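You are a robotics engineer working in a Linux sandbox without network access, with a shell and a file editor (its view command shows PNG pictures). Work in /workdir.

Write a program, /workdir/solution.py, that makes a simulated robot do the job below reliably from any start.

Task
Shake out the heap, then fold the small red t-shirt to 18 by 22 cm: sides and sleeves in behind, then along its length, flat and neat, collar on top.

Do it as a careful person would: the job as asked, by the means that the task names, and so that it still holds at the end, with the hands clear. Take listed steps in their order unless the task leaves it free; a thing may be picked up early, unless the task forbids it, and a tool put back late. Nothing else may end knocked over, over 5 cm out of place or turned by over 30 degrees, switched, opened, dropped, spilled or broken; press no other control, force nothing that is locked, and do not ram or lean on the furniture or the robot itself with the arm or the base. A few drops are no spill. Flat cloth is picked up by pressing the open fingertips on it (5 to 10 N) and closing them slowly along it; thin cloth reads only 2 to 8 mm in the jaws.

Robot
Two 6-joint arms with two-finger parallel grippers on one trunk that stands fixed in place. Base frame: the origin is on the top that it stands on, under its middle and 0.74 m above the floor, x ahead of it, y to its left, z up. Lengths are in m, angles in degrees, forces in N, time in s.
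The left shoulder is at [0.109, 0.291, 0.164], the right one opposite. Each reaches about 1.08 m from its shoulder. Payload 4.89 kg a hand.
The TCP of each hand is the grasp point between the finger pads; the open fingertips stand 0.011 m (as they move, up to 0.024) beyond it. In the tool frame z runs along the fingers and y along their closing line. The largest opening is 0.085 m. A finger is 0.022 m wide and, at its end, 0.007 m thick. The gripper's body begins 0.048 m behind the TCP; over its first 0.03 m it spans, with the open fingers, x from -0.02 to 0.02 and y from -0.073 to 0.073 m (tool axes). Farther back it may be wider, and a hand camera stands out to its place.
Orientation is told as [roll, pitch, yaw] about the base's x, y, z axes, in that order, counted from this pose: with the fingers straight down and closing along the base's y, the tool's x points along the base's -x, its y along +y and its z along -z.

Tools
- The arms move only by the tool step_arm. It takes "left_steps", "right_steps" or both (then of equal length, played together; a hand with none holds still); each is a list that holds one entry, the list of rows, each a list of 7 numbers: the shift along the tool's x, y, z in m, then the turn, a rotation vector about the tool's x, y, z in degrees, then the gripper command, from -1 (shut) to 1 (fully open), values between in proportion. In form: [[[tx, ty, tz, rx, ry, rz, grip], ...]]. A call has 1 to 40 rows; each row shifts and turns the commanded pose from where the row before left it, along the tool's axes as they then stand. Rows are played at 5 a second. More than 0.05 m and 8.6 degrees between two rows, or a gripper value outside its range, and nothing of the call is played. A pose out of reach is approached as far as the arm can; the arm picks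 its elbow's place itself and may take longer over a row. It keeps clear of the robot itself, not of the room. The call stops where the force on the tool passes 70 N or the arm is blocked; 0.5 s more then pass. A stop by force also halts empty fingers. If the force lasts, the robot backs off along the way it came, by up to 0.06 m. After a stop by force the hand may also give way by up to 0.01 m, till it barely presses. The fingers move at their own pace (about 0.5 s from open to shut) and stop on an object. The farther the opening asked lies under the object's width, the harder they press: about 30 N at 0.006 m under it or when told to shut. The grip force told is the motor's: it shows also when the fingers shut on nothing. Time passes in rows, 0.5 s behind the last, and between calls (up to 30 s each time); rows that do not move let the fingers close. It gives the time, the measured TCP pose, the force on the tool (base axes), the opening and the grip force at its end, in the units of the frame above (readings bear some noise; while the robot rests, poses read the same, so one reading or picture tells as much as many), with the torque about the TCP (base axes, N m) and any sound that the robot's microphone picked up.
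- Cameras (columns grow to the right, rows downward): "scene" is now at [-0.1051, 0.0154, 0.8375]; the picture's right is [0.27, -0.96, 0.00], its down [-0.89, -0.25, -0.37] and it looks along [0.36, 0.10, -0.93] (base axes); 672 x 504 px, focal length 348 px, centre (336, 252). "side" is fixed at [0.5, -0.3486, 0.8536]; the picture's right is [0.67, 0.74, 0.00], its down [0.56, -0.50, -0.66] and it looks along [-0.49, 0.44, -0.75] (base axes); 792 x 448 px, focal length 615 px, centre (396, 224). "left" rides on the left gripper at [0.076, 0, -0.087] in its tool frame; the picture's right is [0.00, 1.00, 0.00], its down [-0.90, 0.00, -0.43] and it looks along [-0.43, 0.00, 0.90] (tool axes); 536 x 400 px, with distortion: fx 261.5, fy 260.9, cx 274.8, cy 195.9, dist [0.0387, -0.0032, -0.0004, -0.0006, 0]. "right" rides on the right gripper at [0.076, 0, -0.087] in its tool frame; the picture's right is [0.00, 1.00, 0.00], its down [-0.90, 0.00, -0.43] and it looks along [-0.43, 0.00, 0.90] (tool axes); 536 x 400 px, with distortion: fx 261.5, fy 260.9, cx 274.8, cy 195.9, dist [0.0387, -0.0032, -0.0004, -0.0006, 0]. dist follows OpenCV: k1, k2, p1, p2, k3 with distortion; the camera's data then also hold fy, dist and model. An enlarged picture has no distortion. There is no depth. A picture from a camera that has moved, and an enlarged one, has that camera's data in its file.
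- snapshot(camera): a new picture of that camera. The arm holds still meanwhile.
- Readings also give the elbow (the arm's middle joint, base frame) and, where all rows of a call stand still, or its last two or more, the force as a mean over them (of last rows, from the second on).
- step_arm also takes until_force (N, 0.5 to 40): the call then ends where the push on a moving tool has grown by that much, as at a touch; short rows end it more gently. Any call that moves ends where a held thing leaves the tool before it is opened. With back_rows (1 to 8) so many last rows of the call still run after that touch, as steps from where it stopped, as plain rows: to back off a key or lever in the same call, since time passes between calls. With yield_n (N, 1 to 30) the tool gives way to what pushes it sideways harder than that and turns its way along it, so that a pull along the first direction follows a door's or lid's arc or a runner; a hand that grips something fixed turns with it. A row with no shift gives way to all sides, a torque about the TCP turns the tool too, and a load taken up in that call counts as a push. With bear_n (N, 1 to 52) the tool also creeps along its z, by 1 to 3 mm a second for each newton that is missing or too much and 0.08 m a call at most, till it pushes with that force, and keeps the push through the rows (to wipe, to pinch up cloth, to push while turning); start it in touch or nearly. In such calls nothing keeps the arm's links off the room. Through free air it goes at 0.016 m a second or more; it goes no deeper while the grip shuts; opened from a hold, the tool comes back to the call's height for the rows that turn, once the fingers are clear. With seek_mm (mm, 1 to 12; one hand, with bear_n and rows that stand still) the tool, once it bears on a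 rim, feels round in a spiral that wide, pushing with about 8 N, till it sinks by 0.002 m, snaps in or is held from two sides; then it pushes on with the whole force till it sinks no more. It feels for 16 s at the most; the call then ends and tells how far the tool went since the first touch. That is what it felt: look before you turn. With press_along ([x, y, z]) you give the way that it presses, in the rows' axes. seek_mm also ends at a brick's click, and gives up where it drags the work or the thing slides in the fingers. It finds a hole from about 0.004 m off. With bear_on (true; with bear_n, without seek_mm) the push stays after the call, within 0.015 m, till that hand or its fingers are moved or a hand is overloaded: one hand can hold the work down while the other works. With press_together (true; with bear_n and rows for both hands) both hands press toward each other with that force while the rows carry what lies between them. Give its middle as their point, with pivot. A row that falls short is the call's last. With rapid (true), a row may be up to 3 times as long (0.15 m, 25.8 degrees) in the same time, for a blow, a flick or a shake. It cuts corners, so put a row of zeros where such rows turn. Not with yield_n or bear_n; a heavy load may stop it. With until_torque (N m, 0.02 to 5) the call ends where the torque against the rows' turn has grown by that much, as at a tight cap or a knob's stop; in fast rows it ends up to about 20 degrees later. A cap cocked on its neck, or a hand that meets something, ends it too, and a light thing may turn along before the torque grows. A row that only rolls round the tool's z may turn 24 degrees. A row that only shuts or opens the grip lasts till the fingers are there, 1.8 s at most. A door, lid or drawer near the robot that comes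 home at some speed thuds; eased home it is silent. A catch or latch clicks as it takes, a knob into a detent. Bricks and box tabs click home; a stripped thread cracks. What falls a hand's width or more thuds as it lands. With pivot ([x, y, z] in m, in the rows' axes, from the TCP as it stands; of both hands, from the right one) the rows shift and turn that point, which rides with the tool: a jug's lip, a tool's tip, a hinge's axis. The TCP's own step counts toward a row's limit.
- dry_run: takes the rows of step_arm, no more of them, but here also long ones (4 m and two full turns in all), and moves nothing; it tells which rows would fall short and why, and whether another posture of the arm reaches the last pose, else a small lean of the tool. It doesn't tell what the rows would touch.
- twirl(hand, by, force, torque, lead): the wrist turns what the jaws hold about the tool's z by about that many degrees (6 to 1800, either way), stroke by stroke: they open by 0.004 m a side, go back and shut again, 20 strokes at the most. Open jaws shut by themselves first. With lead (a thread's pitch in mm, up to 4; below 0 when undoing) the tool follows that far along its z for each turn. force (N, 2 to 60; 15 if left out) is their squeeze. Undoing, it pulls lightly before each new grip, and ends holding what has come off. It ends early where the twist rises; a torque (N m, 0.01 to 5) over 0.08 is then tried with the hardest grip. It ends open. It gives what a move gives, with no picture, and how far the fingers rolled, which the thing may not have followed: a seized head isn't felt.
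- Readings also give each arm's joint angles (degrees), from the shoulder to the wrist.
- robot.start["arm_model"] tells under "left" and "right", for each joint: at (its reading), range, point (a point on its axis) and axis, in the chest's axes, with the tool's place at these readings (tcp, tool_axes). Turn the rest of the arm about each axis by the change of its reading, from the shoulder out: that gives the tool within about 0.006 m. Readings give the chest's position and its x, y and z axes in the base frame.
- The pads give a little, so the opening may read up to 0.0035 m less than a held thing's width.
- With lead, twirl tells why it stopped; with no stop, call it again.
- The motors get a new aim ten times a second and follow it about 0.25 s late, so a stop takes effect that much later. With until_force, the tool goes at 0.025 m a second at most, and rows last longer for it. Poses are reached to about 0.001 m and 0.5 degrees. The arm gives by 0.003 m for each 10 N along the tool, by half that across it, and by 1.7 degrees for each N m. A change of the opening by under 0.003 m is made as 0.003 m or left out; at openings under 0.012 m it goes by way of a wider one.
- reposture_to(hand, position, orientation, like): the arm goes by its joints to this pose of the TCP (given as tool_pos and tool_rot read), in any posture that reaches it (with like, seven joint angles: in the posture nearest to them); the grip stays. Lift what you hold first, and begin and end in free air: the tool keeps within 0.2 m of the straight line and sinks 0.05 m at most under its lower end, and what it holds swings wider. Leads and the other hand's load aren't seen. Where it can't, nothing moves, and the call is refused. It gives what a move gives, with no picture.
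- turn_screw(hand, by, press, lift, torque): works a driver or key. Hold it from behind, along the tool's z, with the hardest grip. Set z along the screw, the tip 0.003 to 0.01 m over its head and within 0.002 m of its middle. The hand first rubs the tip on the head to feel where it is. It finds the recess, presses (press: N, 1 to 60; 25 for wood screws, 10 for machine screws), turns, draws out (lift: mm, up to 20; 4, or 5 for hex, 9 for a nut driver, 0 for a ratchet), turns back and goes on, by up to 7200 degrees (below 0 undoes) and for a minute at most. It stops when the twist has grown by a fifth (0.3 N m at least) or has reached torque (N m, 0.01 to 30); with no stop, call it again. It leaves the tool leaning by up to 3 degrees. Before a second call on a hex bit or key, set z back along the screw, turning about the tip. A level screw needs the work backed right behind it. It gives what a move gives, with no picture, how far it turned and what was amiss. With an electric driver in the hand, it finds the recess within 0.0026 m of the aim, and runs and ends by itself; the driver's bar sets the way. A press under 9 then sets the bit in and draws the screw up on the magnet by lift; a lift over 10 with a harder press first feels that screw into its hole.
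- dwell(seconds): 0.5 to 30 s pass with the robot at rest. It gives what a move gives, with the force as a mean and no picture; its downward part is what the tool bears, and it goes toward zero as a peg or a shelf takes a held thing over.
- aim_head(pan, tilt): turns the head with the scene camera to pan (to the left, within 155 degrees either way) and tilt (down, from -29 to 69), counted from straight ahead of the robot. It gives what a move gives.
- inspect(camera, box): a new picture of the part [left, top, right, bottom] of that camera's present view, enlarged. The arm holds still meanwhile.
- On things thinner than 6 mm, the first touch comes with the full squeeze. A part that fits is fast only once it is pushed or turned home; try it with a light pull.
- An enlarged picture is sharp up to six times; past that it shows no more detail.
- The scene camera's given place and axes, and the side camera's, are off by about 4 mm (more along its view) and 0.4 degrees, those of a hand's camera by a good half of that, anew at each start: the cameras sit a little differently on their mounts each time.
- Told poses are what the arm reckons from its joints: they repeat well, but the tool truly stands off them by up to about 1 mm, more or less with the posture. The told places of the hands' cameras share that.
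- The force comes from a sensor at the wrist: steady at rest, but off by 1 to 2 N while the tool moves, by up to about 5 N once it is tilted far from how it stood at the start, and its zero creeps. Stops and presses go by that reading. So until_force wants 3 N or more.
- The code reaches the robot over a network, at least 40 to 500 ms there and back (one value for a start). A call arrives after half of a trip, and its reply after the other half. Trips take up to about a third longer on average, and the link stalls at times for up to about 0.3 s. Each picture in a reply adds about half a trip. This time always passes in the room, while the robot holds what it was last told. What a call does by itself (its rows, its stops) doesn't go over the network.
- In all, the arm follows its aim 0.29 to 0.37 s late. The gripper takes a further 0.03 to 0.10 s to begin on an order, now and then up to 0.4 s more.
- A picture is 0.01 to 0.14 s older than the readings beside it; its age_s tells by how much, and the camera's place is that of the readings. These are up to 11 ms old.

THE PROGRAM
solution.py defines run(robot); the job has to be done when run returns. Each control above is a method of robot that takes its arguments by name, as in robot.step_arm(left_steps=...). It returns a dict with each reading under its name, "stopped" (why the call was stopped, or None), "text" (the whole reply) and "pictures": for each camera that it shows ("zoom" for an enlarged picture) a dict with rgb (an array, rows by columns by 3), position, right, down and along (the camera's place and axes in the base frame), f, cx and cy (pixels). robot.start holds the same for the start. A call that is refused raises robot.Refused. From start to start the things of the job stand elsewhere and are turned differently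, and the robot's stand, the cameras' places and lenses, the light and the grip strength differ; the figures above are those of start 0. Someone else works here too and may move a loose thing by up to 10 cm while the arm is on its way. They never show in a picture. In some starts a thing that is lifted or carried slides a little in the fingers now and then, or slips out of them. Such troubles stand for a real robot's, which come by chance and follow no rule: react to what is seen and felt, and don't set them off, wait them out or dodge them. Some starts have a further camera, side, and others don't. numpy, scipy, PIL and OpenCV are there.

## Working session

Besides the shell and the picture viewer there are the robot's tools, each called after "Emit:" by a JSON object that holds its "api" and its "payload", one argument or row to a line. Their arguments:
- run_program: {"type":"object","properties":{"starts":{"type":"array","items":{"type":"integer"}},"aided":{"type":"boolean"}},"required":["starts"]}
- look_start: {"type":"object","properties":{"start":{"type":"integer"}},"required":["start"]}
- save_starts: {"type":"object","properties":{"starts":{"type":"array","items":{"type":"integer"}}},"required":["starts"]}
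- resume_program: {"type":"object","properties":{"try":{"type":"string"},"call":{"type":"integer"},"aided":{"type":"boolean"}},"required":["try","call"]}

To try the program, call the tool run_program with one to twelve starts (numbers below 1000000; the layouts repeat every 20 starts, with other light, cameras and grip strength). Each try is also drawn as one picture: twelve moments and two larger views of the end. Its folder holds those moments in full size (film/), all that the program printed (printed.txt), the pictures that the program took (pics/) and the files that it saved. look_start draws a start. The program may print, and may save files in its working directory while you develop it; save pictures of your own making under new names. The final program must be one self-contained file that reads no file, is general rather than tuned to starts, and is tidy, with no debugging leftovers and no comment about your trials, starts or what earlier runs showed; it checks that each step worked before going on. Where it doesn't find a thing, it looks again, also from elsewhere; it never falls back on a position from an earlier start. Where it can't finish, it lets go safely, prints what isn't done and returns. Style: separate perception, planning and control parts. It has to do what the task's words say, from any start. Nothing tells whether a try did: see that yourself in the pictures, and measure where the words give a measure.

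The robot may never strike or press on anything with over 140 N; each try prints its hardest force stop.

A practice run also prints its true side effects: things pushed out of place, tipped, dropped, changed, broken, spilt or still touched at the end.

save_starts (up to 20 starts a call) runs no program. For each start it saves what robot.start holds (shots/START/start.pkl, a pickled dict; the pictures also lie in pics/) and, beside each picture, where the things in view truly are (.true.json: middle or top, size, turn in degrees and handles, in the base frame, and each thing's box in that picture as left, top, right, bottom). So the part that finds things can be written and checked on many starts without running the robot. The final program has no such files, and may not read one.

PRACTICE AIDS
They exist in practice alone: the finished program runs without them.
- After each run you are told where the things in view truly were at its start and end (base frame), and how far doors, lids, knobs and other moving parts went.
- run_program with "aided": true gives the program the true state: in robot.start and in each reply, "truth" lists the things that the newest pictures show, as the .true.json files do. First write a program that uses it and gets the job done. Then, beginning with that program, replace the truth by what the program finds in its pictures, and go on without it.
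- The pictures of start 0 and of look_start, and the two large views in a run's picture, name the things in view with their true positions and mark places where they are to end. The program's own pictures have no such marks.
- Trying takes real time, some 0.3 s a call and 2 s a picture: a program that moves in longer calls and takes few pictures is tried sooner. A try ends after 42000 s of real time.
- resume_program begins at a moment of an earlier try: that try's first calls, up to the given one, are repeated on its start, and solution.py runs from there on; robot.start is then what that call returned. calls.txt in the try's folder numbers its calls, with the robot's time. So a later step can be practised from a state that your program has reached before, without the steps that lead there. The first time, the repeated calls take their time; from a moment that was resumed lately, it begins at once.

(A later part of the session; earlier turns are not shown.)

View /workdir/dev/v1.jpg

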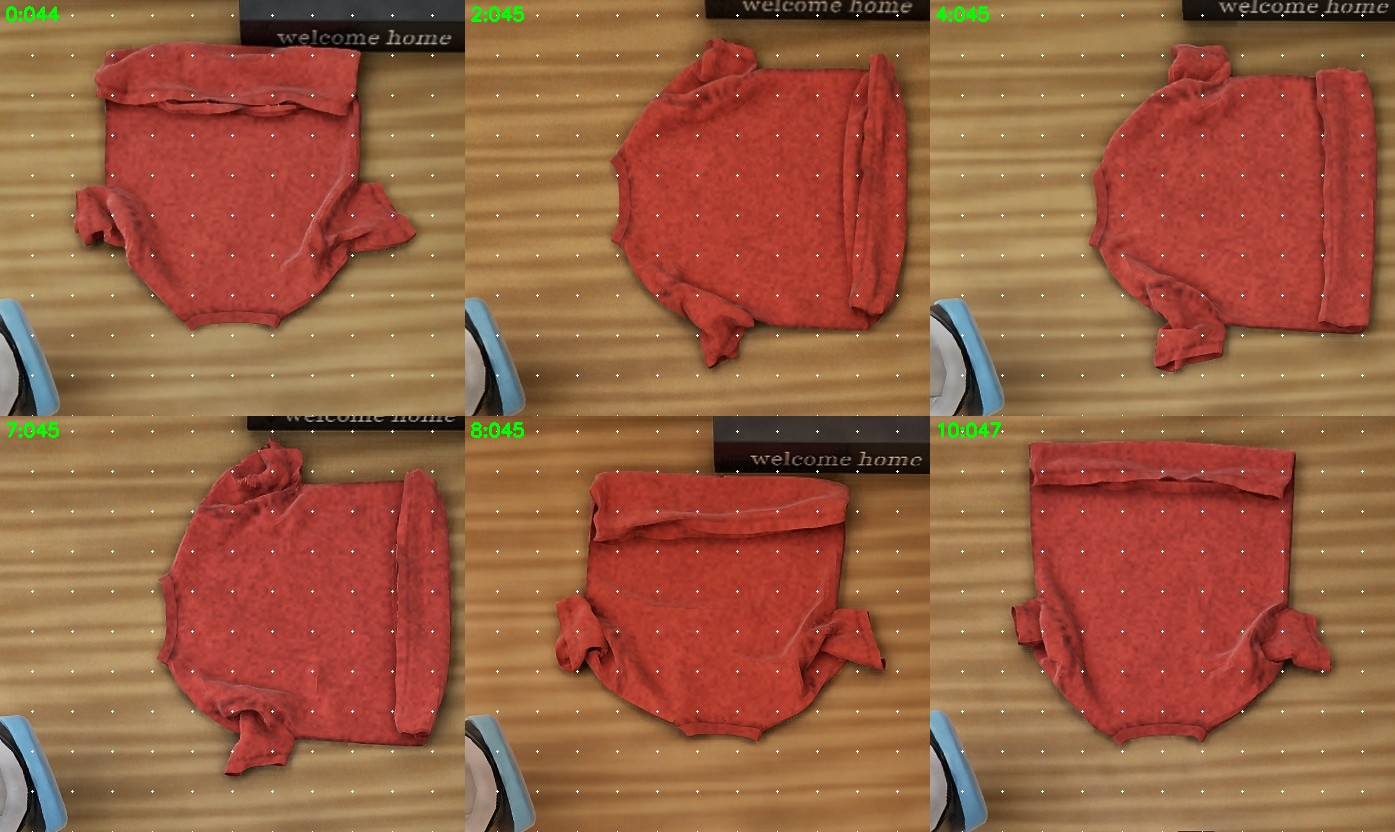

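View /workdir/dev/v2.jpg

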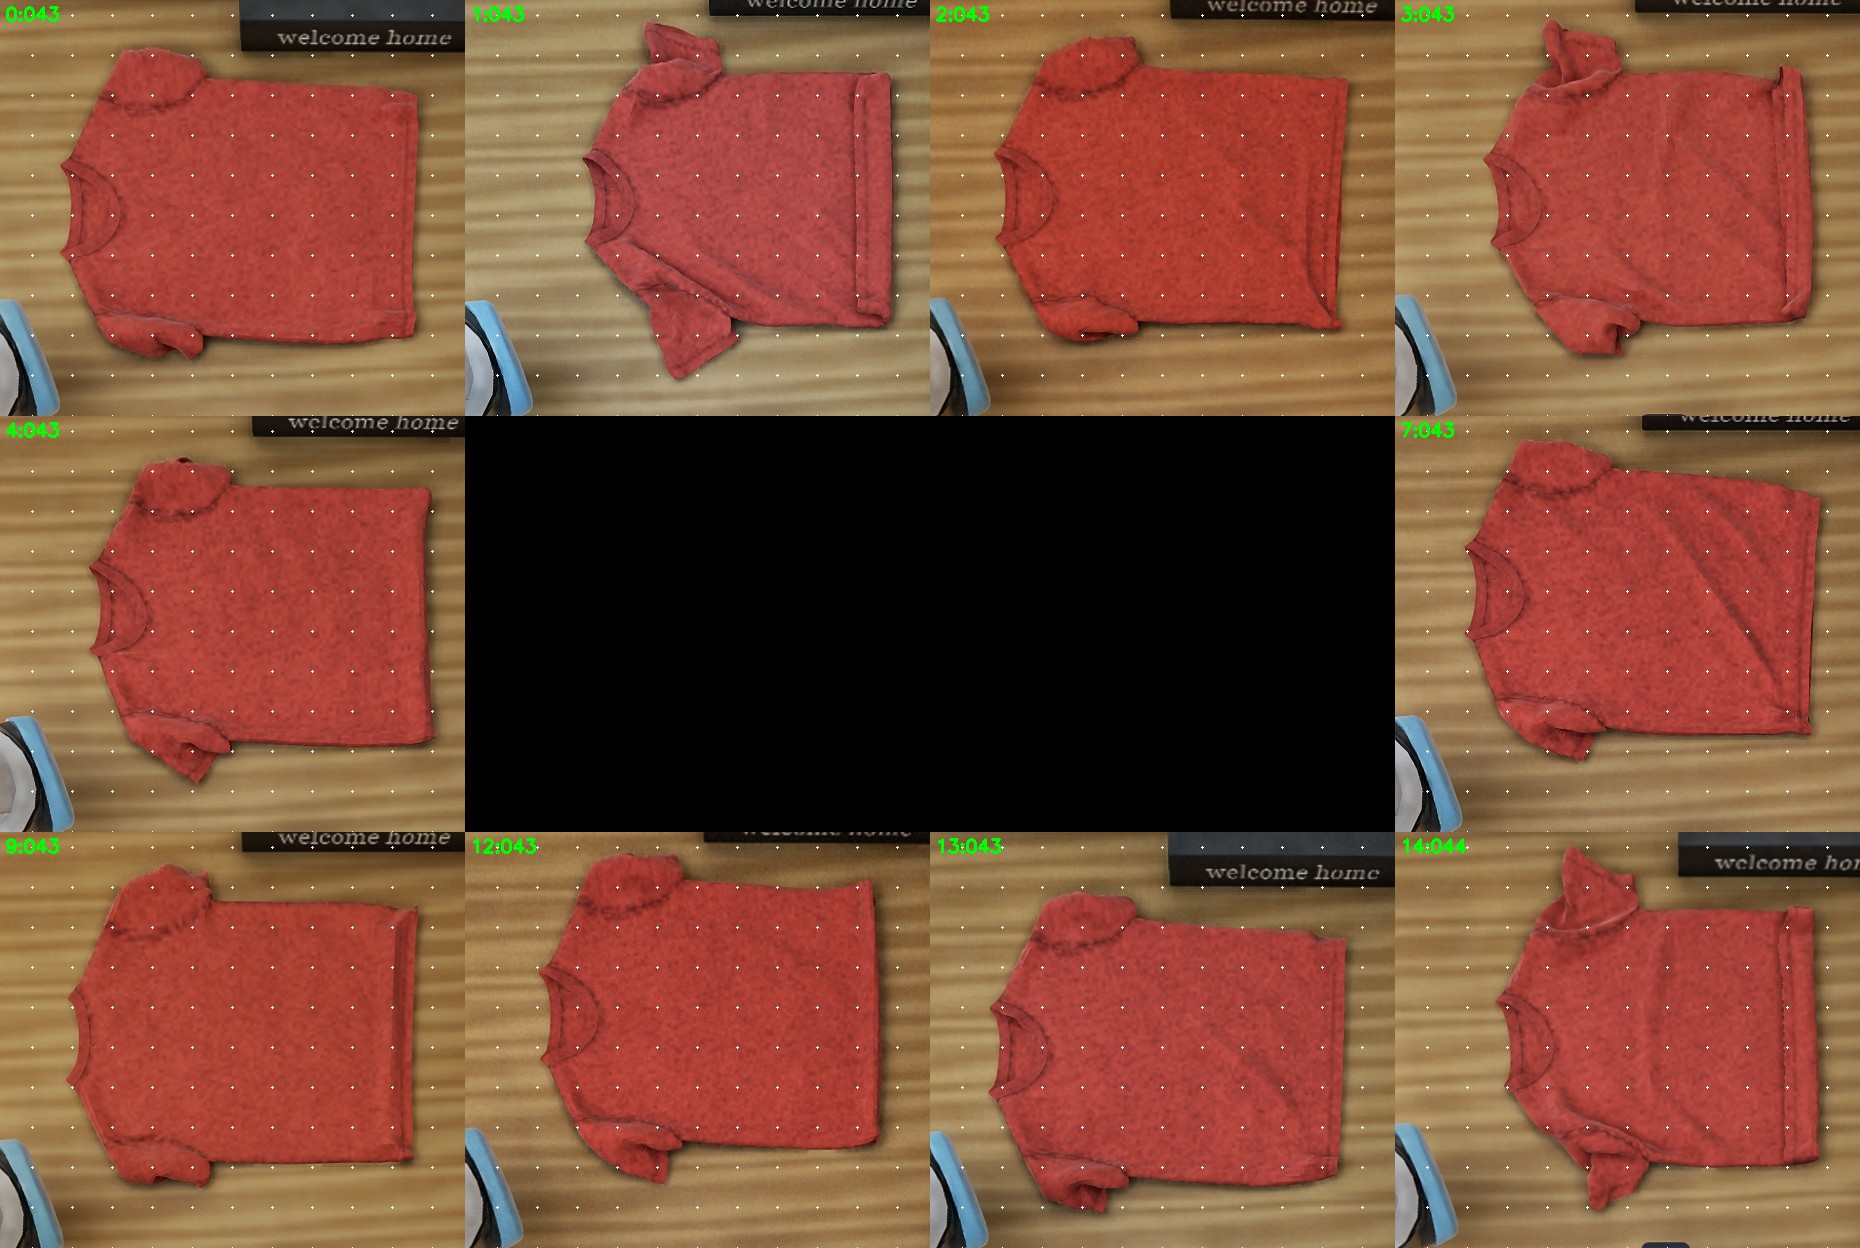

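```bash
cd /workdir; for s in 0 1 2 3 9 14; do echo == $s; grep -h TRUTH runs/007_start$s/log.txt | cut -c1-420; done; ls runs/007_start0; for s in 0 2; do echo == $s; grep -h TRUTH runs/009_start$s/log.txt | cut -c1-420; done
```

```text
== 0
   TRUTH {'centre': [0.188, 0.07, 0.032], 'corners': [[0.236, -0.047, 0.008], [0.286, 0.026, 0.002], [0.117, 0.17, 0.004], [0.087, 0.121, 0.004]], 'top_z': 0.111, 'own_corners': [[0.109, 0.066, 0.001], [0.181, 0.075, 0.001], [0.237, -0.028, 0.001], [0.133, 0.147, 0.001]], 'lies_open': 0.2, 'neck': [0.272, 0.048, 0.005]}
   TRUTH {'centre': [0.188, 0.07, 0.032], 'corners': [[0.236, -0.047, 0.008], [0.286, 0.026, 0.002], [0.117, 0.17, 0.004], [0.087, 0.121, 0.004]], 'top_z': 0.111, 'own_corners': [[0.109, 0.066, 0.001], [0.181, 0.075, 0.001], [0.237, -0.028, 0.001], [0.133, 0.147, 0.001]], 'lies_open': 0.2, 'neck': [0.272, 0.048, 0.005]}
   TRUTH {'centre': [0.188, 0.07, 0.032], 'corners': [[0.236, -0.047, 0.008], [0.286, 0.026, 0.002], [0.117, 0.17, 0.004], [0.087, 0.121, 0.004]], 'top_z': 0.111, 'own_corners': [[0.109, 0.066, 0.001], [0.181, 0.075, 0.001], [0.237, -0.028, 0.001], [0.133, 0.147, 0.001]], 'lies_open': 0.2, 'neck': [0.272, 0.048, 0.005]}
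   TRUTH {'centre': [0.402, 0.041, 0.441], 'corners': [[0.392, -0.205, 0.533], [0.392, -0.205, 0.533], [0.398, 0.302, 0.528], [0.398, 0.302, 0.528]], 'top_z': 0.548, 'own_corners': [[0.394, 0.166, 0.243], [0.398, -0.123, 0.266], [0.401, -0.193, 0.527], [0.398, 0.277, 0.526]], 'lies_open': 0.14, 'neck': [0.409, 0.045, 0.432]}
   TRUTH {'centre': [0.431, 0.04, 0.007], 'corners': [[0.257, -0.129, 0.011], [0.534, -0.18, 0.018], [0.507, 0.293, 0.011], [0.223, 0.162, 0.013]], 'top_z': 0.031, 'own_corners': [[0.225, 0.163, 0.002], [0.261, -0.126, 0.002], [0.511, -0.191, 0.003], [0.507, 0.27, 0.019]], 'lies_open': 0.69, 'neck': [0.428, 0.045, 0.002]}
   TRUTH {'centre': [0.419, 0.05, 0.331], 'corners': [[0.4, -0.12, 0.207], [0.464, -0.122, 0.2], [0.446, 0.211, 0.201], [0.375, 0.225, 0.223]], 'top_z': 0.537, 'own_corners': [[0.384, 0.179, 0.518], [0.393, -0.082, 0.509], [0.406, -0.114, 0.201], [0.391, 0.211, 0.217]], 'lies_open': 0.16, 'neck': [0.408, 0.049, 0.131]}
   TRUTH {'centre': [0.349, 0.046, 0.006], 'corners': [[0.481, -0.175, 0.01], [0.542, 0.177, 0.012], [0.186, 0.194, 0.016], [0.218, -0.174, 0.009]], 'top_z': 0.041, 'own_corners': [[0.218, -0.174, 0.009], [0.48, -0.169, 0.001], [0.5, 0.145, 0.003], [0.199, 0.128, 0.011]], 'lies_open': 0.88, 'neck': [0.354, 0.246, 0.002]}
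   TRUTH {'centre': [0.35, 0.046, 0.005], 'corners': [[0.49, -0.18, 0.01], [0.542, 0.177, 0.011], [0.186, 0.194, 0.016], [0.198, -0.177, 0.002]], 'top_z': 0.041, 'own_corners': [[0.198, -0.177, 0.002], [0.487, -0.172, 0.002], [0.5, 0.145, 0.003], [0.199, 0.127, 0.011]], 'lies_open': 0.89, 'neck': [0.354, 0.246, 0.002]}
   TRUTH {'centre': [0.378, 0.045, 0.007], 'corners': [[0.483, -0.179, 0.011], [0.535, 0.177, 0.013], [0.291, 0.256, 0.006], [0.271, -0.178, 0.009]], 'top_z': 0.042, 'own_corners': [[0.331, -0.178, 0.018], [0.482, -0.173, 0.002], [0.497, 0.142, 0.002], [0.341, 0.123, 0.02]], 'lies_open': 0.65, 'neck': [0.344, 0.242, 0.002]}
   TRUTH {'centre': [0.341, 0.043, 0.012], 'corners': [[0.27, -0.176, 0.009], [0.395, -0.175, 0.007], [0.391, 0.246, 0.009], [0.297, 0.253, 0.007]], 'top_z': 0.047, 'own_corners': [[0.326, -0.178, 0.02], [0.394, -0.163, 0.006], [0.317, 0.147, 0.027], [0.34, 0.113, 0.01]], 'lies_open': 0.35, 'neck': [0.35, 0.239, 0.002]}
   TRUTH {'centre': [0.341, 0.043, 0.012], 'corners': [[0.27, -0.176, 0.009], [0.395, -0.175, 0.007], [0.391, 0.246, 0.009], [0.297, 0.253, 0.007]], 'top_z': 0.047, 'own_corners': [[0.326, -0.178, 0.02], [0.394, -0.163, 0.006], [0.317, 0.147, 0.027], [0.34, 0.113, 0.01]], 'lies_open': 0.35, 'neck': [0.35, 0.239, 0.002]}
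== 1
   TRUTH {'centre': [0.232, 0.052, 0.032], 'corners': [[0.303, -0.048, 0.004], [0.333, 0.0, 0.004], [0.185, 0.169, 0.008], [0.134, 0.096, 0.002]], 'top_z': 0.111, 'own_corners': [[0.311, 0.056, 0.001], [0.239, 0.047, 0.001], [0.183, 0.15, 0.001], [0.287, -0.025, 0.001]], 'lies_open': 0.2, 'neck': [0.148, 0.074, 0.005]}
   TRUTH {'centre': [0.232, 0.052, 0.032], 'corners': [[0.303, -0.048, 0.004], [0.333, 0.0, 0.004], [0.185, 0.169, 0.008], [0.134, 0.096, 0.002]], 'top_z': 0.111, 'own_corners': [[0.311, 0.056, 0.001], [0.239, 0.047, 0.001], [0.183, 0.15, 0.001], [0.287, -0.025, 0.001]], 'lies_open': 0.2, 'neck': [0.148, 0.074, 0.005]}
   TRUTH {'centre': [0.232, 0.052, 0.032], 'corners': [[0.303, -0.048, 0.004], [0.333, 0.0, 0.004], [0.185, 0.169, 0.008], [0.134, 0.096, 0.002]], 'top_z': 0.111, 'own_corners': [[0.311, 0.056, 0.001], [0.239, 0.047, 0.001], [0.183, 0.15, 0.001], [0.287, -0.025, 0.001]], 'lies_open': 0.2, 'neck': [0.148, 0.074, 0.005]}
   TRUTH {'centre': [0.4, 0.055, 0.443], 'corners': [[0.4, -0.212, 0.528], [0.4, -0.212, 0.528], [0.408, 0.315, 0.53], [0.393, 0.305, 0.52]], 'top_z': 0.547, 'own_corners': [[0.409, -0.081, 0.252], [0.407, 0.213, 0.255], [0.402, 0.3, 0.513], [0.399, -0.189, 0.52]], 'lies_open': 0.15, 'neck': [0.395, 0.057, 0.445]}
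   TRUTH {'centre': [0.472, 0.049, 0.006], 'corners': [[0.285, -0.108, 0.006], [0.55, -0.193, 0.011], [0.537, 0.293, 0.006], [0.277, 0.202, 0.004]], 'top_z': 0.027, 'own_corners': [[0.285, -0.108, 0.006], [0.277, 0.202, 0.004], [0.517, 0.277, 0.005], [0.541, -0.174, 0.006]], 'lies_open': 0.68, 'neck': [0.464, 0.054, 0.006]}
   TRUTH {'centre': [0.426, 0.048, 0.335], 'corners': [[0.395, -0.127, 0.22], [0.462, -0.113, 0.202], [0.464, 0.212, 0.206], [0.387, 0.221, 0.224]], 'top_z': 0.539, 'own_corners': [[0.385, -0.087, 0.52], [0.387, 0.187, 0.52], [0.401, 0.224, 0.205], [0.403, -0.125, 0.215]], 'lies_open': 0.16, 'neck': [0.43, 0.051, 0.145]}
   TRUTH {'centre': [0.37, -0.01, 0.006], 'corners': [[0.223, -0.189, 0.015], [0.517, -0.189, 0.016], [0.582, 0.119, 0.007], [0.145, 0.08, 0.002]], 'top_z': 0.033, 'own_corners': [[0.236, -0.151, 0.013], [0.508, -0.148, 0.012], [0.571, 0.122, 0.005], [0.159, 0.083, 0.001]], 'lies_open': 0.8, 'neck': [0.37, 0.18, 0.002]}
   TRUTH {'centre': [0.368, -0.01, 0.006], 'corners': [[0.21, -0.183, 0.013], [0.514, -0.186, 0.016], [0.583, 0.115, 0.007], [0.145, 0.08, 0.002]], 'top_z': 0.032, 'own_corners': [[0.231, -0.145, 0.01], [0.507, -0.151, 0.008], [0.572, 0.117, 0.005], [0.159, 0.083, 0.001]], 'lies_open': 0.79, 'neck': [0.37, 0.179, 0.002]}
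   TRUTH {'centre': [0.398, -0.017, 0.009], 'corners': [[0.305, -0.192, 0.012], [0.516, -0.187, 0.015], [0.582, 0.114, 0.008], [0.277, 0.149, 0.004]], 'top_z': 0.051, 'own_corners': [[0.338, -0.147, 0.023], [0.508, -0.151, 0.008], [0.572, 0.117, 0.006], [0.405, 0.075, 0.01]], 'lies_open': 0.6, 'neck': [0.357, 0.165, 0.002]}
   TRUTH {'centre': [0.36, -0.018, 0.013], 'corners': [[0.319, -0.198, 0.012], [0.428, -0.193, 0.006], [0.407, 0.187, 0.005], [0.278, 0.147, 0.005]], 'top_z': 0.06, 'own_corners': [[0.347, -0.149, 0.024], [0.399, -0.141, 0.034], [0.339, 0.114, 0.025], [0.404, 0.074, 0.007]], 'lies_open': 0.33, 'neck': [0.357, 0.163, 0.002]}
   TRUTH {'centre': [0.36, -0.018, 0.013], 'corners': [[0.319, -0.198, 0.012], [0.428, -0.193, 0.006], [0.407, 0.187, 0.005], [0.278, 0.147, 0.005]], 'top_z': 0.06, 'own_corners': [[0.347, -0.149, 0.024], [0.399, -0.141, 0.034], [0.339, 0.114, 0.025], [0.404, 0.074, 0.007]], 'lies_open': 0.33, 'neck': [0.357, 0.163, 0.002]}
== 2
   TRUTH {'centre': [0.238, 0.07, 0.032], 'corners': [[0.286, -0.047, 0.008], [0.336, 0.026, 0.002], [0.167, 0.17, 0.004], [0.137, 0.121, 0.004]], 'top_z': 0.111, 'own_corners': [[0.159, 0.066, 0.001], [0.231, 0.075, 0.001], [0.287, -0.028, 0.001], [0.183, 0.147, 0.001]], 'lies_open': 0.2, 'neck': [0.322, 0.048, 0.005]}
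   TRUTH {'centre': [0.238, 0.07, 0.032], 'corners': [[0.286, -0.047, 0.008], [0.336, 0.026, 0.002], [0.167, 0.17, 0.004], [0.137, 0.121, 0.004]], 'top_z': 0.111, 'own_corners': [[0.159, 0.066, 0.001], [0.231, 0.075, 0.001], [0.287, -0.028, 0.001], [0.183, 0.147, 0.001]], 'lies_open': 0.2, 'neck': [0.322, 0.048, 0.005]}
   TRUTH {'centre': [0.238, 0.07, 0.032], 'corners': [[0.286, -0.047, 0.008], [0.336, 0.026, 0.002], [0.167, 0.17, 0.004], [0.137, 0.121, 0.004]], 'top_z': 0.111, 'own_corners': [[0.159, 0.066, 0.001], [0.231, 0.075, 0.001], [0.287, -0.028, 0.001], [0.183, 0.147, 0.001]], 'lies_open': 0.2, 'neck': [0.322, 0.048, 0.005]}
   TRUTH {'centre': [0.401, 0.039, 0.442], 'corners': [[0.387, -0.212, 0.53], [0.387, -0.212, 0.53], [0.4, 0.301, 0.532], [0.4, 0.301, 0.532]], 'top_z': 0.538, 'own_corners': [[0.392, 0.168, 0.248], [0.39, -0.121, 0.267], [0.395, -0.2, 0.524], [0.4, 0.276, 0.528]], 'lies_open': 0.14, 'neck': [0.412, 0.043, 0.432]}
   TRUTH {'centre': [0.475, 0.023, 0.007], 'corners': [[0.301, -0.14, 0.01], [0.56, -0.205, 0.003], [0.559, 0.266, 0.01], [0.274, 0.162, 0.002]], 'top_z': 0.028, 'own_corners': [[0.274, 0.162, 0.002], [0.308, -0.135, 0.002], [0.545, -0.206, 0.003], [0.556, 0.249, 0.014]], 'lies_open': 0.68, 'neck': [0.465, 0.03, 0.002]}
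   TRUTH {'centre': [0.413, 0.057, 0.322], 'corners': [[0.423, -0.102, 0.167], [0.443, 0.217, 0.193], [0.382, 0.211, 0.525], [0.353, -0.115, 0.19]], 'top_z': 0.535, 'own_corners': [[0.382, 0.211, 0.525], [0.375, -0.099, 0.522], [0.358, -0.109, 0.183], [0.382, 0.187, 0.215]], 'lies_open': 0.14, 'neck': [0.408, 0.076, 0.125]}
   TRUTH {'centre': [0.373, 0.043, 0.006], 'corners': [[0.209, -0.177, 0.017], [0.535, -0.179, 0.015], [0.544, 0.188, 0.011], [0.205, 0.187, 0.009]], 'top_z': 0.032, 'own_corners': [[0.209, -0.177, 0.017], [0.524, -0.181, 0.01], [0.529, 0.118, 0.003], [0.219, 0.12, 0.008]], 'lies_open': 0.89, 'neck': [0.373, 0.242, 0.002]}
   TRUTH {'centre': [0.372, 0.043, 0.005], 'corners': [[0.208, -0.177, 0.007], [0.522, -0.183, 0.005], [0.544, 0.188, 0.011], [0.205, 0.187, 0.007]], 'top_z': 0.032, 'own_corners': [[0.208, -0.177, 0.007], [0.522, -0.183, 0.005], [0.529, 0.117, 0.003], [0.219, 0.12, 0.007]], 'lies_open': 0.89, 'neck': [0.373, 0.242, 0.002]}
   TRUTH {'centre': [0.398, 0.042, 0.006], 'corners': [[0.51, -0.185, 0.007], [0.537, 0.186, 0.012], [0.312, 0.252, 0.004], [0.278, -0.178, 0.003]], 'top_z': 0.037, 'own_corners': [[0.35, -0.185, 0.011], [0.51, -0.185, 0.007], [0.528, 0.117, 0.003], [0.365, 0.117, 0.018]], 'lies_open': 0.67, 'neck': [0.366, 0.24, 0.002]}
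   TRUTH {'centre': [0.367, 0.036, 0.011], 'corners': [[0.421, -0.191, 0.004], [0.43, 0.244, 0.01], [0.311, 0.234, 0.005], [0.282, -0.181, 0.003]], 'top_z': 0.051, 'own_corners': [[0.353, -0.192, 0.013], [0.419, -0.165, 0.015], [0.361, 0.099, 0.032], [0.371, 0.115, 0.018]], 'lies_open': 0.39, 'neck': [0.382, 0.233, 0.002]}
   TRUTH {'centre': [0.367, 0.036, 0.011], 'corners': [[0.421, -0.191, 0.004], [0.43, 0.244, 0.01], [0.311, 0.234, 0.005], [0.282, -0.181, 0.003]], 'top_z': 0.051, 'own_corners': [[0.353, -0.192, 0.013], [0.419, -0.165, 0.015], [0.361, 0.099, 0.032], [0.371, 0.115, 0.018]], 'lies_open': 0.39, 'neck': [0.382, 0.233, 0.002]}
== 3
   TRUTH {'centre': [0.232, 0.052, 0.032], 'corners': [[0.303, -0.048, 0.004], [0.333, 0.001, 0.004], [0.184, 0.169, 0.008], [0.134, 0.096, 0.002]], 'top_z': 0.111, 'own_corners': [[0.311, 0.056, 0.001], [0.239, 0.047, 0.001], [0.183, 0.15, 0.001], [0.287, -0.025, 0.001]], 'lies_open': 0.2, 'neck': [0.148, 0.074, 0.005]}
   TRUTH {'centre': [0.232, 0.052, 0.032], 'corners': [[0.303, -0.048, 0.004], [0.333, 0.001, 0.004], [0.184, 0.169, 0.008], [0.134, 0.096, 0.002]], 'top_z': 0.111, 'own_corners': [[0.311, 0.056, 0.001], [0.239, 0.047, 0.001], [0.183, 0.15, 0.001], [0.287, -0.025, 0.001]], 'lies_open': 0.2, 'neck': [0.148, 0.074, 0.005]}
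   TRUTH {'centre': [0.232, 0.052, 0.032], 'corners': [[0.303, -0.048, 0.004], [0.333, 0.001, 0.004], [0.184, 0.169, 0.008], [0.134, 0.096, 0.002]], 'top_z': 0.111, 'own_corners': [[0.311, 0.056, 0.001], [0.239, 0.047, 0.001], [0.183, 0.15, 0.001], [0.287, -0.025, 0.001]], 'lies_open': 0.2, 'neck': [0.148, 0.074, 0.005]}
   TRUTH {'centre': [0.396, 0.03, 0.441], 'corners': [[0.396, -0.196, 0.525], [0.396, -0.196, 0.525], [0.405, 0.295, 0.533], [0.405, 0.295, 0.533]], 'top_z': 0.539, 'own_corners': [[0.4, -0.116, 0.259], [0.406, 0.177, 0.258], [0.401, 0.277, 0.524], [0.394, -0.171, 0.518]], 'lies_open': 0.14, 'neck': [0.377, 0.053, 0.42]}
   TRUTH {'centre': [0.467, 0.036, 0.007], 'corners': [[0.31, -0.151, 0.009], [0.558, -0.181, 0.013], [0.541, 0.285, 0.013], [0.27, 0.157, 0.002]], 'top_z': 0.03, 'own_corners': [[0.31, -0.151, 0.009], [0.27, 0.157, 0.002], [0.529, 0.269, 0.001], [0.556, -0.152, 0.006]], 'lies_open': 0.65, 'neck': [0.43, 0.056, 0.006]}
   TRUTH {'centre': [0.414, 0.045, 0.324], 'corners': [[0.411, -0.144, 0.204], [0.464, -0.135, 0.213], [0.432, 0.217, 0.185], [0.365, 0.208, 0.203]], 'top_z': 0.537, 'own_corners': [[0.384, -0.11, 0.536], [0.38, 0.207, 0.53], [0.369, 0.206, 0.187], [0.452, -0.137, 0.203]], 'lies_open': 0.13, 'neck': [0.414, 0.048, 0.129]}
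   TRUTH {'centre': [0.366, 0.014, 0.006], 'corners': [[0.22, -0.176, 0.008], [0.523, -0.158, 0.004], [0.572, 0.147, 0.017], [0.175, 0.115, 0.009]], 'top_z': 0.035, 'own_corners': [[0.211, -0.143, 0.026], [0.531, -0.144, 0.023], [0.562, 0.152, 0.018], [0.195, 0.084, 0.001]], 'lies_open': 0.83, 'neck': [0.363, 0.208, 0.002]}
   TRUTH {'centre': [0.364, 0.014, 0.006], 'corners': [[0.217, -0.177, 0.001], [0.515, -0.164, 0.021], [0.573, 0.143, 0.017], [0.175, 0.115, 0.008]], 'top_z': 0.035, 'own_corners': [[0.215, -0.142, 0.022], [0.52, -0.141, 0.013], [0.564, 0.149, 0.018], [0.195, 0.084, 0.001]], 'lies_open': 0.83, 'neck': [0.363, 0.208, 0.002]}
   TRUTH {'centre': [0.389, 0.013, 0.009], 'corners': [[0.29, -0.179, 0.015], [0.503, -0.168, 0.016], [0.575, 0.14, 0.017], [0.302, 0.21, 0.005]], 'top_z': 0.048, 'own_corners': [[0.312, -0.126, 0.039], [0.514, -0.142, 0.014], [0.565, 0.146, 0.019], [0.336, 0.084, 0.027]], 'lies_open': 0.62, 'neck': [0.357, 0.202, 0.002]}
   TRUTH {'centre': [0.354, 0.012, 0.011], 'corners': [[0.292, -0.181, 0.015], [0.432, -0.178, 0.004], [0.428, 0.205, 0.005], [0.292, 0.206, 0.004]], 'top_z': 0.04, 'own_corners': [[0.305, -0.123, 0.034], [0.365, -0.162, 0.015], [0.303, 0.139, 0.021], [0.333, 0.083, 0.025]], 'lies_open': 0.43, 'neck': [0.348, 0.2, 0.002]}
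   TRUTH {'centre': [0.354, 0.012, 0.011], 'corners': [[0.292, -0.181, 0.015], [0.432, -0.178, 0.004], [0.428, 0.205, 0.005], [0.292, 0.206, 0.004]], 'top_z': 0.04, 'own_corners': [[0.305, -0.123, 0.034], [0.365, -0.162, 0.015], [0.303, 0.139, 0.021], [0.333, 0.083, 0.025]], 'lies_open': 0.43, 'neck': [0.348, 0.2, 0.002]}
== 9
   TRUTH {'centre': [0.232, 0.052, 0.032], 'corners': [[0.303, -0.048, 0.004], [0.333, 0.001, 0.004], [0.184, 0.169, 0.008], [0.134, 0.096, 0.002]], 'top_z': 0.111, 'own_corners': [[0.311, 0.056, 0.001], [0.239, 0.047, 0.001], [0.183, 0.15, 0.001], [0.287, -0.025, 0.001]], 'lies_open': 0.2, 'neck': [0.148, 0.074, 0.005]}
   TRUTH {'centre': [0.232, 0.052, 0.032], 'corners': [[0.303, -0.048, 0.004], [0.333, 0.001, 0.004], [0.184, 0.169, 0.008], [0.134, 0.096, 0.002]], 'top_z': 0.111, 'own_corners': [[0.311, 0.056, 0.001], [0.239, 0.047, 0.001], [0.183, 0.15, 0.001], [0.287, -0.025, 0.001]], 'lies_open': 0.2, 'neck': [0.148, 0.074, 0.005]}
   TRUTH {'centre': [0.232, 0.052, 0.032], 'corners': [[0.303, -0.048, 0.004], [0.333, 0.001, 0.004], [0.184, 0.169, 0.008], [0.134, 0.096, 0.002]], 'top_z': 0.111, 'own_corners': [[0.311, 0.056, 0.001], [0.239, 0.047, 0.001], [0.183, 0.15, 0.001], [0.287, -0.025, 0.001]], 'lies_open': 0.2, 'neck': [0.148, 0.074, 0.005]}
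< truncated 155 characters >54, 'own_corners': [[0.409, -0.105, 0.257], [0.399, 0.187, 0.268], [0.398, 0.275, 0.525], [0.398, -0.17, 0.522]], 'lies_open': 0.13, 'neck': [0.374, 0.047, 0.416]}
   TRUTH {'centre': [0.472, 0.008, 0.006], 'corners': [[0.538, -0.209, 0.012], [0.555, 0.245, 0.002], [0.309, 0.174, 0.002], [0.289, -0.138, 0.008]], 'top_z': 0.035, 'own_corners': [[0.289, -0.138, 0.008], [0.309, 0.174, 0.002], [0.54, 0.239, 0.011], [0.533, -0.187, 0.015]], 'lies_open': 0.64, 'neck': [0.43, 0.024, 0.006]}
   TRUTH {'centre': [0.415, 0.05, 0.325], 'corners': [[0.379, -0.13, 0.216], [0.438, -0.119, 0.198], [0.432, 0.229, 0.186], [0.358, 0.211, 0.205]], 'top_z': 0.535, 'own_corners': [[0.384, -0.115, 0.528], [0.389, 0.209, 0.53], [0.37, 0.214, 0.199], [0.388, -0.128, 0.227]], 'lies_open': 0.13, 'neck': [0.424, 0.056, 0.132]}
   TRUTH {'centre': [0.373, 0.044, 0.006], 'corners': [[0.214, -0.17, 0.017], [0.537, -0.175, 0.024], [0.546, 0.186, 0.014], [0.191, 0.183, 0.007]], 'top_z': 0.034, 'own_corners': [[0.537, -0.175, 0.024], [0.214, -0.17, 0.017], [0.217, 0.122, 0.001], [0.54, 0.126, 0.01]], 'lies_open': 0.88, 'neck': [0.367, 0.241, 0.002]}
   TRUTH {'centre': [0.371, 0.043, 0.005], 'corners': [[0.213, -0.177, 0.011], [0.528, -0.181, 0.007], [0.545, 0.184, 0.013], [0.19, 0.182, 0.007]], 'top_z': 0.034, 'own_corners': [[0.528, -0.181, 0.007], [0.213, -0.177, 0.011], [0.217, 0.122, 0.001], [0.54, 0.125, 0.01]], 'lies_open': 0.9, 'neck': [0.366, 0.24, 0.002]}
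   TRUTH {'centre': [0.405, 0.039, 0.008], 'corners': [[0.323, -0.183, 0.006], [0.528, -0.185, 0.009], [0.543, 0.183, 0.012], [0.307, 0.244, 0.013]], 'top_z': 0.044, 'own_corners': [[0.528, -0.185, 0.009], [0.328, -0.172, 0.024], [0.333, 0.075, 0.017], [0.54, 0.125, 0.009]], 'lies_open': 0.64, 'neck': [0.361, 0.236, 0.002]}
   TRUTH {'centre': [0.368, 0.035, 0.012], 'corners': [[0.324, -0.183, 0.005], [0.429, -0.182, 0.002], [0.437, 0.228, 0.003], [0.312, 0.242, 0.013]], 'top_z': 0.056, 'own_corners': [[0.401, -0.183, 0.021], [0.328, -0.173, 0.02], [0.331, 0.069, 0.013], [0.353, 0.123, 0.031]], 'lies_open': 0.38, 'neck': [0.366, 0.231, 0.002]}
   TRUTH {'centre': [0.368, 0.035, 0.012], 'corners': [[0.324, -0.183, 0.005], [0.429, -0.182, 0.002], [0.437, 0.228, 0.003], [0.312, 0.242, 0.013]], 'top_z': 0.056, 'own_corners': [[0.401, -0.183, 0.021], [0.328, -0.173, 0.02], [0.331, 0.069, 0.013], [0.353, 0.123, 0.031]], 'lies_open': 0.38, 'neck': [0.366, 0.231, 0.002]}
== 14
   TRUTH {'centre': [0.182, 0.002, 0.032], 'corners': [[0.253, -0.098, 0.004], [0.283, -0.05, 0.004], [0.134, 0.119, 0.008], [0.084, 0.046, 0.002]], 'top_z': 0.111, 'own_corners': [[0.261, 0.006, 0.001], [0.189, -0.003, 0.001], [0.133, 0.1, 0.001], [0.237, -0.075, 0.001]], 'lies_open': 0.2, 'neck': [0.098, 0.024, 0.005]}
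   TRUTH {'centre': [0.182, 0.002, 0.032], 'corners': [[0.253, -0.098, 0.004], [0.283, -0.05, 0.004], [0.134, 0.119, 0.008], [0.084, 0.046, 0.002]], 'top_z': 0.111, 'own_corners': [[0.261, 0.006, 0.001], [0.189, -0.003, 0.001], [0.133, 0.1, 0.001], [0.237, -0.075, 0.001]], 'lies_open': 0.2, 'neck': [0.098, 0.024, 0.005]}
   TRUTH {'centre': [0.182, 0.002, 0.032], 'corners': [[0.253, -0.098, 0.004], [0.283, -0.05, 0.004], [0.134, 0.119, 0.008], [0.084, 0.046, 0.002]], 'top_z': 0.111, 'own_corners': [[0.261, 0.006, 0.001], [0.189, -0.003, 0.001], [0.133, 0.1, 0.001], [0.237, -0.075, 0.001]], 'lies_open': 0.2, 'neck': [0.098, 0.024, 0.005]}
   TRUTH {'centre': [0.4, 0.055, 0.444], 'corners': [[0.399, -0.211, 0.527], [0.399, -0.211, 0.519], [0.409, 0.317, 0.521], [0.401, 0.309, 0.514]], 'top_z': 0.536, 'own_corners': [[0.405, -0.082, 0.253], [0.407, 0.211, 0.262], [0.403, 0.295, 0.519], [0.406, -0.184, 0.509]], 'lies_open': 0.16, 'neck': [0.402, 0.063, 0.443]}
   TRUTH {'centre': [0.429, 0.077, 0.007], 'corners': [[0.257, -0.1, 0.007], [0.515, -0.149, 0.008], [0.506, 0.317, 0.012], [0.234, 0.216, 0.002]], 'top_z': 0.032, 'own_corners': [[0.257, -0.1, 0.007], [0.234, 0.216, 0.002], [0.497, 0.3, 0.001], [0.494, -0.131, 0.001]], 'lies_open': 0.66, 'neck': [0.418, 0.086, 0.006]}
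   TRUTH {'centre': [0.422, 0.048, 0.331], 'corners': [[0.399, -0.141, 0.233], [0.452, -0.133, 0.234], [0.438, 0.228, 0.209], [0.377, 0.228, 0.209]], 'top_z': 0.536, 'own_corners': [[0.387, -0.093, 0.521], [0.391, 0.192, 0.52], [0.389, 0.232, 0.198], [0.422, -0.141, 0.234]], 'lies_open': 0.17, 'neck': [0.428, 0.05, 0.137]}
   TRUTH {'centre': [0.348, 0.002, 0.006], 'corners': [[0.196, -0.184, 0.021], [0.495, -0.182, 0.014], [0.574, 0.118, 0.013], [0.138, 0.094, 0.01]], 'top_z': 0.032, 'own_corners': [[0.205, -0.146, 0.013], [0.489, -0.152, 0.012], [0.566, 0.125, 0.008], [0.152, 0.077, 0.007]], 'lies_open': 0.81, 'neck': [0.345, 0.194, 0.002]}
   TRUTH {'centre': [0.349, 0.001, 0.006], 'corners': [[0.196, -0.188, 0.014], [0.498, -0.179, 0.014], [0.574, 0.118, 0.013], [0.137, 0.093, 0.01]], 'top_z': 0.032, 'own_corners': [[0.194, -0.147, 0.007], [0.499, -0.15, 0.014], [0.566, 0.125, 0.008], [0.152, 0.077, 0.006]], 'lies_open': 0.82, 'neck': [0.345, 0.194, 0.002]}
   TRUTH {'centre': [0.368, 0.001, 0.008], 'corners': [[0.252, -0.172, 0.016], [0.493, -0.179, 0.015], [0.574, 0.116, 0.013], [0.286, 0.197, 0.002]], 'top_z': 0.058, 'own_corners': [[0.303, -0.137, 0.031], [0.495, -0.149, 0.013], [0.567, 0.123, 0.008], [0.339, 0.073, 0.016]], 'lies_open': 0.66, 'neck': [0.342, 0.19, 0.002]}
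   TRUTH {'centre': [0.368, 0.003, 0.016], 'corners': [[0.255, -0.173, 0.017], [0.501, -0.159, 0.013], [0.545, 0.113, 0.091], [0.29, 0.197, 0.002]], 'top_z': 0.107, 'own_corners': [[0.304, -0.136, 0.031], [0.502, -0.128, 0.012], [0.535, 0.114, 0.093], [0.342, 0.071, 0.016]], 'lies_open': 0.62, 'neck': [0.346, 0.189, 0.002]}
calls.txt
film
film.png
log.txt
pics
printed.txt
solution.py
== 0
   TRUTH {'centre': [0.188, 0.07, 0.032], 'corners': [[0.236, -0.047, 0.008], [0.286, 0.026, 0.002], [0.117, 0.17, 0.004], [0.087, 0.121, 0.004]], 'top_z': 0.111, 'own_corners': [[0.109, 0.066, 0.001], [0.181, 0.075, 0.001], [0.237, -0.028, 0.001], [0.133, 0.147, 0.001]], 'lies_open': 0.2, 'neck': [0.272, 0.048, 0.005]}
   TRUTH {'centre': [0.188, 0.07, 0.032], 'corners': [[0.236, -0.047, 0.008], [0.286, 0.026, 0.002], [0.117, 0.17, 0.004], [0.087, 0.121, 0.004]], 'top_z': 0.111, 'own_corners': [[0.109, 0.066, 0.001], [0.181, 0.075, 0.001], [0.237, -0.028, 0.001], [0.133, 0.147, 0.001]], 'lies_open': 0.2, 'neck': [0.272, 0.048, 0.005]}
   TRUTH {'centre': [0.188, 0.07, 0.032], 'corners': [[0.236, -0.047, 0.008], [0.286, 0.026, 0.002], [0.117, 0.17, 0.004], [0.087, 0.121, 0.004]], 'top_z': 0.111, 'own_corners': [[0.109, 0.066, 0.001], [0.181, 0.075, 0.001], [0.237, -0.028, 0.001], [0.133, 0.147, 0.001]], 'lies_open': 0.2, 'neck': [0.272, 0.048, 0.005]}
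   TRUTH {'centre': [0.401, 0.043, 0.447], 'corners': [[0.393, -0.21, 0.528], [0.393, -0.21, 0.528], [0.399, 0.308, 0.524], [0.399, 0.308, 0.524]], 'top_z': 0.544, 'own_corners': [[0.395, 0.171, 0.252], [0.392, -0.116, 0.27], [0.402, -0.197, 0.522], [0.398, 0.282, 0.53]], 'lies_open': 0.15, 'neck': [0.417, 0.048, 0.44]}
   TRUTH {'centre': [0.433, 0.05, 0.008], 'corners': [[0.268, -0.125, 0.003], [0.54, -0.168, 0.007], [0.51, 0.296, 0.013], [0.224, 0.167, 0.013]], 'top_z': 0.028, 'own_corners': [[0.226, 0.168, 0.002], [0.268, -0.125, 0.003], [0.518, -0.175, 0.003], [0.506, 0.277, 0.02]], 'lies_open': 0.68, 'neck': [0.435, 0.06, 0.002]}
   TRUTH {'centre': [0.396, 0.048, 0.321], 'corners': [[0.364, -0.141, 0.198], [0.433, -0.118, 0.179], [0.417, 0.215, 0.186], [0.351, 0.229, 0.207]], 'top_z': 0.542, 'own_corners': [[0.394, 0.218, 0.52], [0.394, -0.113, 0.526], [0.367, -0.132, 0.194], [0.368, 0.215, 0.214]], 'lies_open': 0.12, 'neck': [0.388, 0.048, 0.122]}
   TRUTH {'centre': [0.335, 0.043, 0.094], 'corners': [[0.317, -0.175, 0.002], [0.374, -0.139, 0.02], [0.359, 0.236, 0.042], [0.302, 0.225, 0.017]], 'top_z': 0.293, 'own_corners': [[0.354, 0.213, 0.271], [0.355, -0.119, 0.277], [0.317, -0.161, 0.001], [0.323, 0.222, 0.015]], 'lies_open': 0.31, 'neck': [0.214, 0.042, 0.002]}
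   TRUTH {'centre': [0.397, 0.046, 0.008], 'corners': [[0.321, -0.178, 0.002], [0.531, -0.109, 0.024], [0.54, 0.197, 0.011], [0.306, 0.225, 0.019]], 'top_z': 0.04, 'own_corners': [[0.477, 0.209, 0.025], [0.466, -0.095, 0.011], [0.32, -0.164, 0.002], [0.322, 0.221, 0.014]], 'lies_open': 0.69, 'neck': [0.214, 0.042, 0.002]}
   TRUTH {'centre': [0.393, 0.038, 0.344], 'corners': [[0.426, -0.107, 0.32], [0.416, 0.198, 0.214], [0.388, 0.205, 0.2], [0.342, -0.085, 0.277]], 'top_z': 0.551, 'own_corners': [[0.454, 0.117, 0.241], [0.402, 0.074, 0.078], [0.428, -0.093, 0.236], [0.39, 0.115, 0.537]], 'lies_open': 0.14, 'neck': [0.399, -0.083, 0.497]}
   TRUTH {'centre': [0.3, 0.069, 0.009], 'corners': [[0.356, -0.177, 0.009], [0.457, 0.124, 0.013], [0.188, 0.24, 0.015], [0.077, -0.04, 0.002]], 'top_z': 0.049, 'own_corners': [[0.497, -0.011, 0.009], [0.361, -0.172, 0.002], [0.079, -0.032, 0.011], [0.377, 0.235, 0.034]], 'lies_open': 0.77, 'neck': [0.172, 0.219, 0.006]}
   TRUTH {'centre': [0.3, 0.07, 0.008], 'corners': [[0.362, -0.175, 0.018], [0.46, 0.121, 0.015], [0.202, 0.252, 0.002], [0.077, -0.04, 0.002]], 'top_z': 0.041, 'own_corners': [[0.497, -0.011, 0.009], [0.361, -0.172, 0.002], [0.079, -0.032, 0.01], [0.387, 0.26, 0.019]], 'lies_open': 0.79, 'neck': [0.171, 0.217, 0.002]}
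   TRUTH {'centre': [0.3, 0.07, 0.008], 'corners': [[0.362, -0.175, 0.018], [0.46, 0.121, 0.015], [0.202, 0.252, 0.002], [0.077, -0.04, 0.002]], 'top_z': 0.041, 'own_corners': [[0.497, -0.011, 0.009], [0.361, -0.172, 0.002], [0.079, -0.032, 0.01], [0.387, 0.26, 0.019]], 'lies_open': 0.79, 'neck': [0.171, 0.217, 0.002]}
== 2
   TRUTH {'centre': [0.238, 0.07, 0.032], 'corners': [[0.286, -0.047, 0.008], [0.336, 0.026, 0.002], [0.167, 0.17, 0.004], [0.137, 0.121, 0.004]], 'top_z': 0.111, 'own_corners': [[0.159, 0.066, 0.001], [0.231, 0.075, 0.001], [0.287, -0.028, 0.001], [0.183, 0.147, 0.001]], 'lies_open': 0.2, 'neck': [0.322, 0.048, 0.005]}
   TRUTH {'centre': [0.238, 0.07, 0.032], 'corners': [[0.286, -0.047, 0.008], [0.336, 0.026, 0.002], [0.167, 0.17, 0.004], [0.137, 0.121, 0.004]], 'top_z': 0.111, 'own_corners': [[0.159, 0.066, 0.001], [0.231, 0.075, 0.001], [0.287, -0.028, 0.001], [0.183, 0.147, 0.001]], 'lies_open': 0.2, 'neck': [0.322, 0.048, 0.005]}
   TRUTH {'centre': [0.238, 0.07, 0.032], 'corners': [[0.286, -0.047, 0.008], [0.336, 0.026, 0.002], [0.167, 0.17, 0.004], [0.137, 0.121, 0.004]], 'top_z': 0.111, 'own_corners': [[0.159, 0.066, 0.001], [0.231, 0.075, 0.001], [0.287, -0.028, 0.001], [0.183, 0.147, 0.001]], 'lies_open': 0.2, 'neck': [0.322, 0.048, 0.005]}
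   TRUTH {'centre': [0.4, 0.041, 0.448], 'corners': [[0.388, -0.213, 0.529], [0.388, -0.213, 0.529], [0.4, 0.303, 0.532], [0.399, 0.305, 0.537]], 'top_z': 0.542, 'own_corners': [[0.392, 0.174, 0.257], [0.387, -0.114, 0.269], [0.396, -0.201, 0.523], [0.401, 0.278, 0.538]], 'lies_open': 0.14, 'neck': [0.414, 0.046, 0.441]}
   TRUTH {'centre': [0.476, 0.012, 0.007], 'corners': [[0.295, -0.14, 0.01], [0.557, -0.213, 0.002], [0.572, 0.244, 0.007], [0.284, 0.163, 0.002]], 'top_z': 0.029, 'own_corners': [[0.284, 0.163, 0.002], [0.302, -0.136, 0.002], [0.541, -0.213, 0.005], [0.572, 0.226, 0.013]], 'lies_open': 0.67, 'neck': [0.461, 0.02, 0.002]}
   TRUTH {'centre': [0.398, 0.045, 0.322], 'corners': [[0.36, -0.135, 0.199], [0.422, -0.135, 0.179], [0.408, 0.22, 0.192], [0.359, 0.243, 0.21]], 'top_z': 0.541, 'own_corners': [[0.398, 0.207, 0.52], [0.396, -0.111, 0.521], [0.367, -0.128, 0.193], [0.363, 0.232, 0.218]], 'lies_open': 0.12, 'neck': [0.387, 0.047, 0.125]}
   TRUTH {'centre': [0.339, 0.037, 0.091], 'corners': [[0.356, -0.155, 0.018], [0.382, 0.213, 0.018], [0.273, 0.167, 0.003], [0.281, -0.158, 0.015]], 'top_z': 0.286, 'own_corners': [[0.363, 0.201, 0.265], [0.364, -0.116, 0.265], [0.302, -0.156, 0.005], [0.349, 0.22, 0.018]], 'lies_open': 0.32, 'neck': [0.217, 0.038, 0.002]}
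   TRUTH {'centre': [0.37, -0.046, 0.008], 'corners': [[0.231, -0.193, 0.001], [0.515, -0.202, 0.015], [0.558, 0.035, 0.015], [0.158, 0.029, 0.013]], 'top_z': 0.053, 'own_corners': [[0.524, -0.164, 0.04], [0.229, -0.147, 0.017], [0.175, 0.02, 0.005], [0.561, 0.016, 0.017]], 'lies_open': 0.74, 'neck': [0.368, 0.143, 0.002]}
   TRUTH {'centre': [0.398, 0.052, 0.355], 'corners': [[0.378, -0.103, 0.215], [0.468, -0.083, 0.251], [0.427, 0.234, 0.285], [0.389, 0.221, 0.294]], 'top_z': 0.538, 'own_corners': [[0.468, -0.083, 0.251], [0.344, 0.033, 0.114], [0.43, 0.227, 0.285], [0.41, -0.053, 0.458]], 'lies_open': 0.19, 'neck': [0.398, 0.17, 0.535]}
   TRUTH {'centre': [0.339, 0.081, 0.01], 'corners': [[0.143, 0.017, 0.009], [0.449, -0.113, 0.002], [0.46, 0.24, 0.017], [0.185, 0.227, 0.009]], 'top_z': 0.037, 'own_corners': [[0.454, 0.031, 0.004], [0.375, -0.154, 0.023], [0.157, 0.034, 0.007], [0.45, 0.193, 0.008]], 'lies_open': 0.73, 'neck': [0.222, 0.24, 0.028]}
   TRUTH {'centre': [0.339, 0.08, 0.009], 'corners': [[0.374, -0.17, 0.002], [0.521, 0.077, 0.01], [0.225, 0.252, 0.007], [0.143, 0.017, 0.009]], 'top_z': 0.035, 'own_corners': [[0.454, 0.031, 0.004], [0.374, -0.154, 0.023], [0.157, 0.034, 0.007], [0.45, 0.191, 0.009]], 'lies_open': 0.73, 'neck': [0.219, 0.25, 0.013]}
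   TRUTH {'centre': [0.338, 0.074, 0.008], 'corners': [[0.381, -0.17, 0.001], [0.518, 0.078, 0.016], [0.226, 0.248, 0.009], [0.136, 0.027, 0.009]], 'top_z': 0.034, 'own_corners': [[0.452, 0.025, 0.004], [0.367, -0.16, 0.022], [0.148, 0.027, 0.001], [0.45, 0.188, 0.009]], 'lies_open': 0.74, 'neck': [0.219, 0.245, 0.014]}
   TRUTH {'centre': [0.345, 0.083, 0.009], 'corners': [[0.44, -0.129, 0.01], [0.519, 0.078, 0.015], [0.227, 0.249, 0.006], [0.141, 0.108, 0.015]], 'top_z': 0.045, 'own_corners': [[0.452, 0.025, 0.004], [0.443, -0.064, 0.033], [0.2, 0.087, 0.034], [0.45, 0.188, 0.009]], 'lies_open': 0.64, 'neck': [0.22, 0.247, 0.012]}
   TRUTH {'centre': [0.344, 0.083, 0.009], 'corners': [[0.439, -0.129, 0.006], [0.519, 0.079, 0.015], [0.227, 0.249, 0.006], [0.138, 0.109, 0.011]], 'top_z': 0.038, 'own_corners': [[0.453, 0.025, 0.004], [0.454, -0.041, 0.02], [0.196, 0.08, 0.038], [0.45, 0.188, 0.009]], 'lies_open': 0.64, 'neck': [0.22, 0.247, 0.012]}
   TRUTH {'centre': [0.348, 0.085, 0.008], 'corners': [[0.445, -0.122, 0.006], [0.52, 0.043, 0.004], [0.235, 0.249, 0.008], [0.142, 0.098, 0.014]], 'top_z': 0.038, 'own_corners': [[0.458, 0.032, 0.003], [0.455, -0.032, 0.016], [0.196, 0.081, 0.038], [0.458, 0.193, 0.002]], 'lies_open': 0.63, 'neck': [0.229, 0.247, 0.013]}
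   TRUTH {'centre': [0.334, 0.068, 0.016], 'corners': [[0.447, -0.12, 0.006], [0.513, 0.048, 0.014], [0.239, 0.245, 0.011], [0.142, 0.098, 0.014]], 'top_z': 0.085, 'own_corners': [[0.454, 0.034, 0.003], [0.455, -0.03, 0.015], [0.196, 0.081, 0.038], [0.37, 0.08, 0.056]], 'lies_open': 0.51, 'neck': [0.231, 0.243, 0.013]}
```

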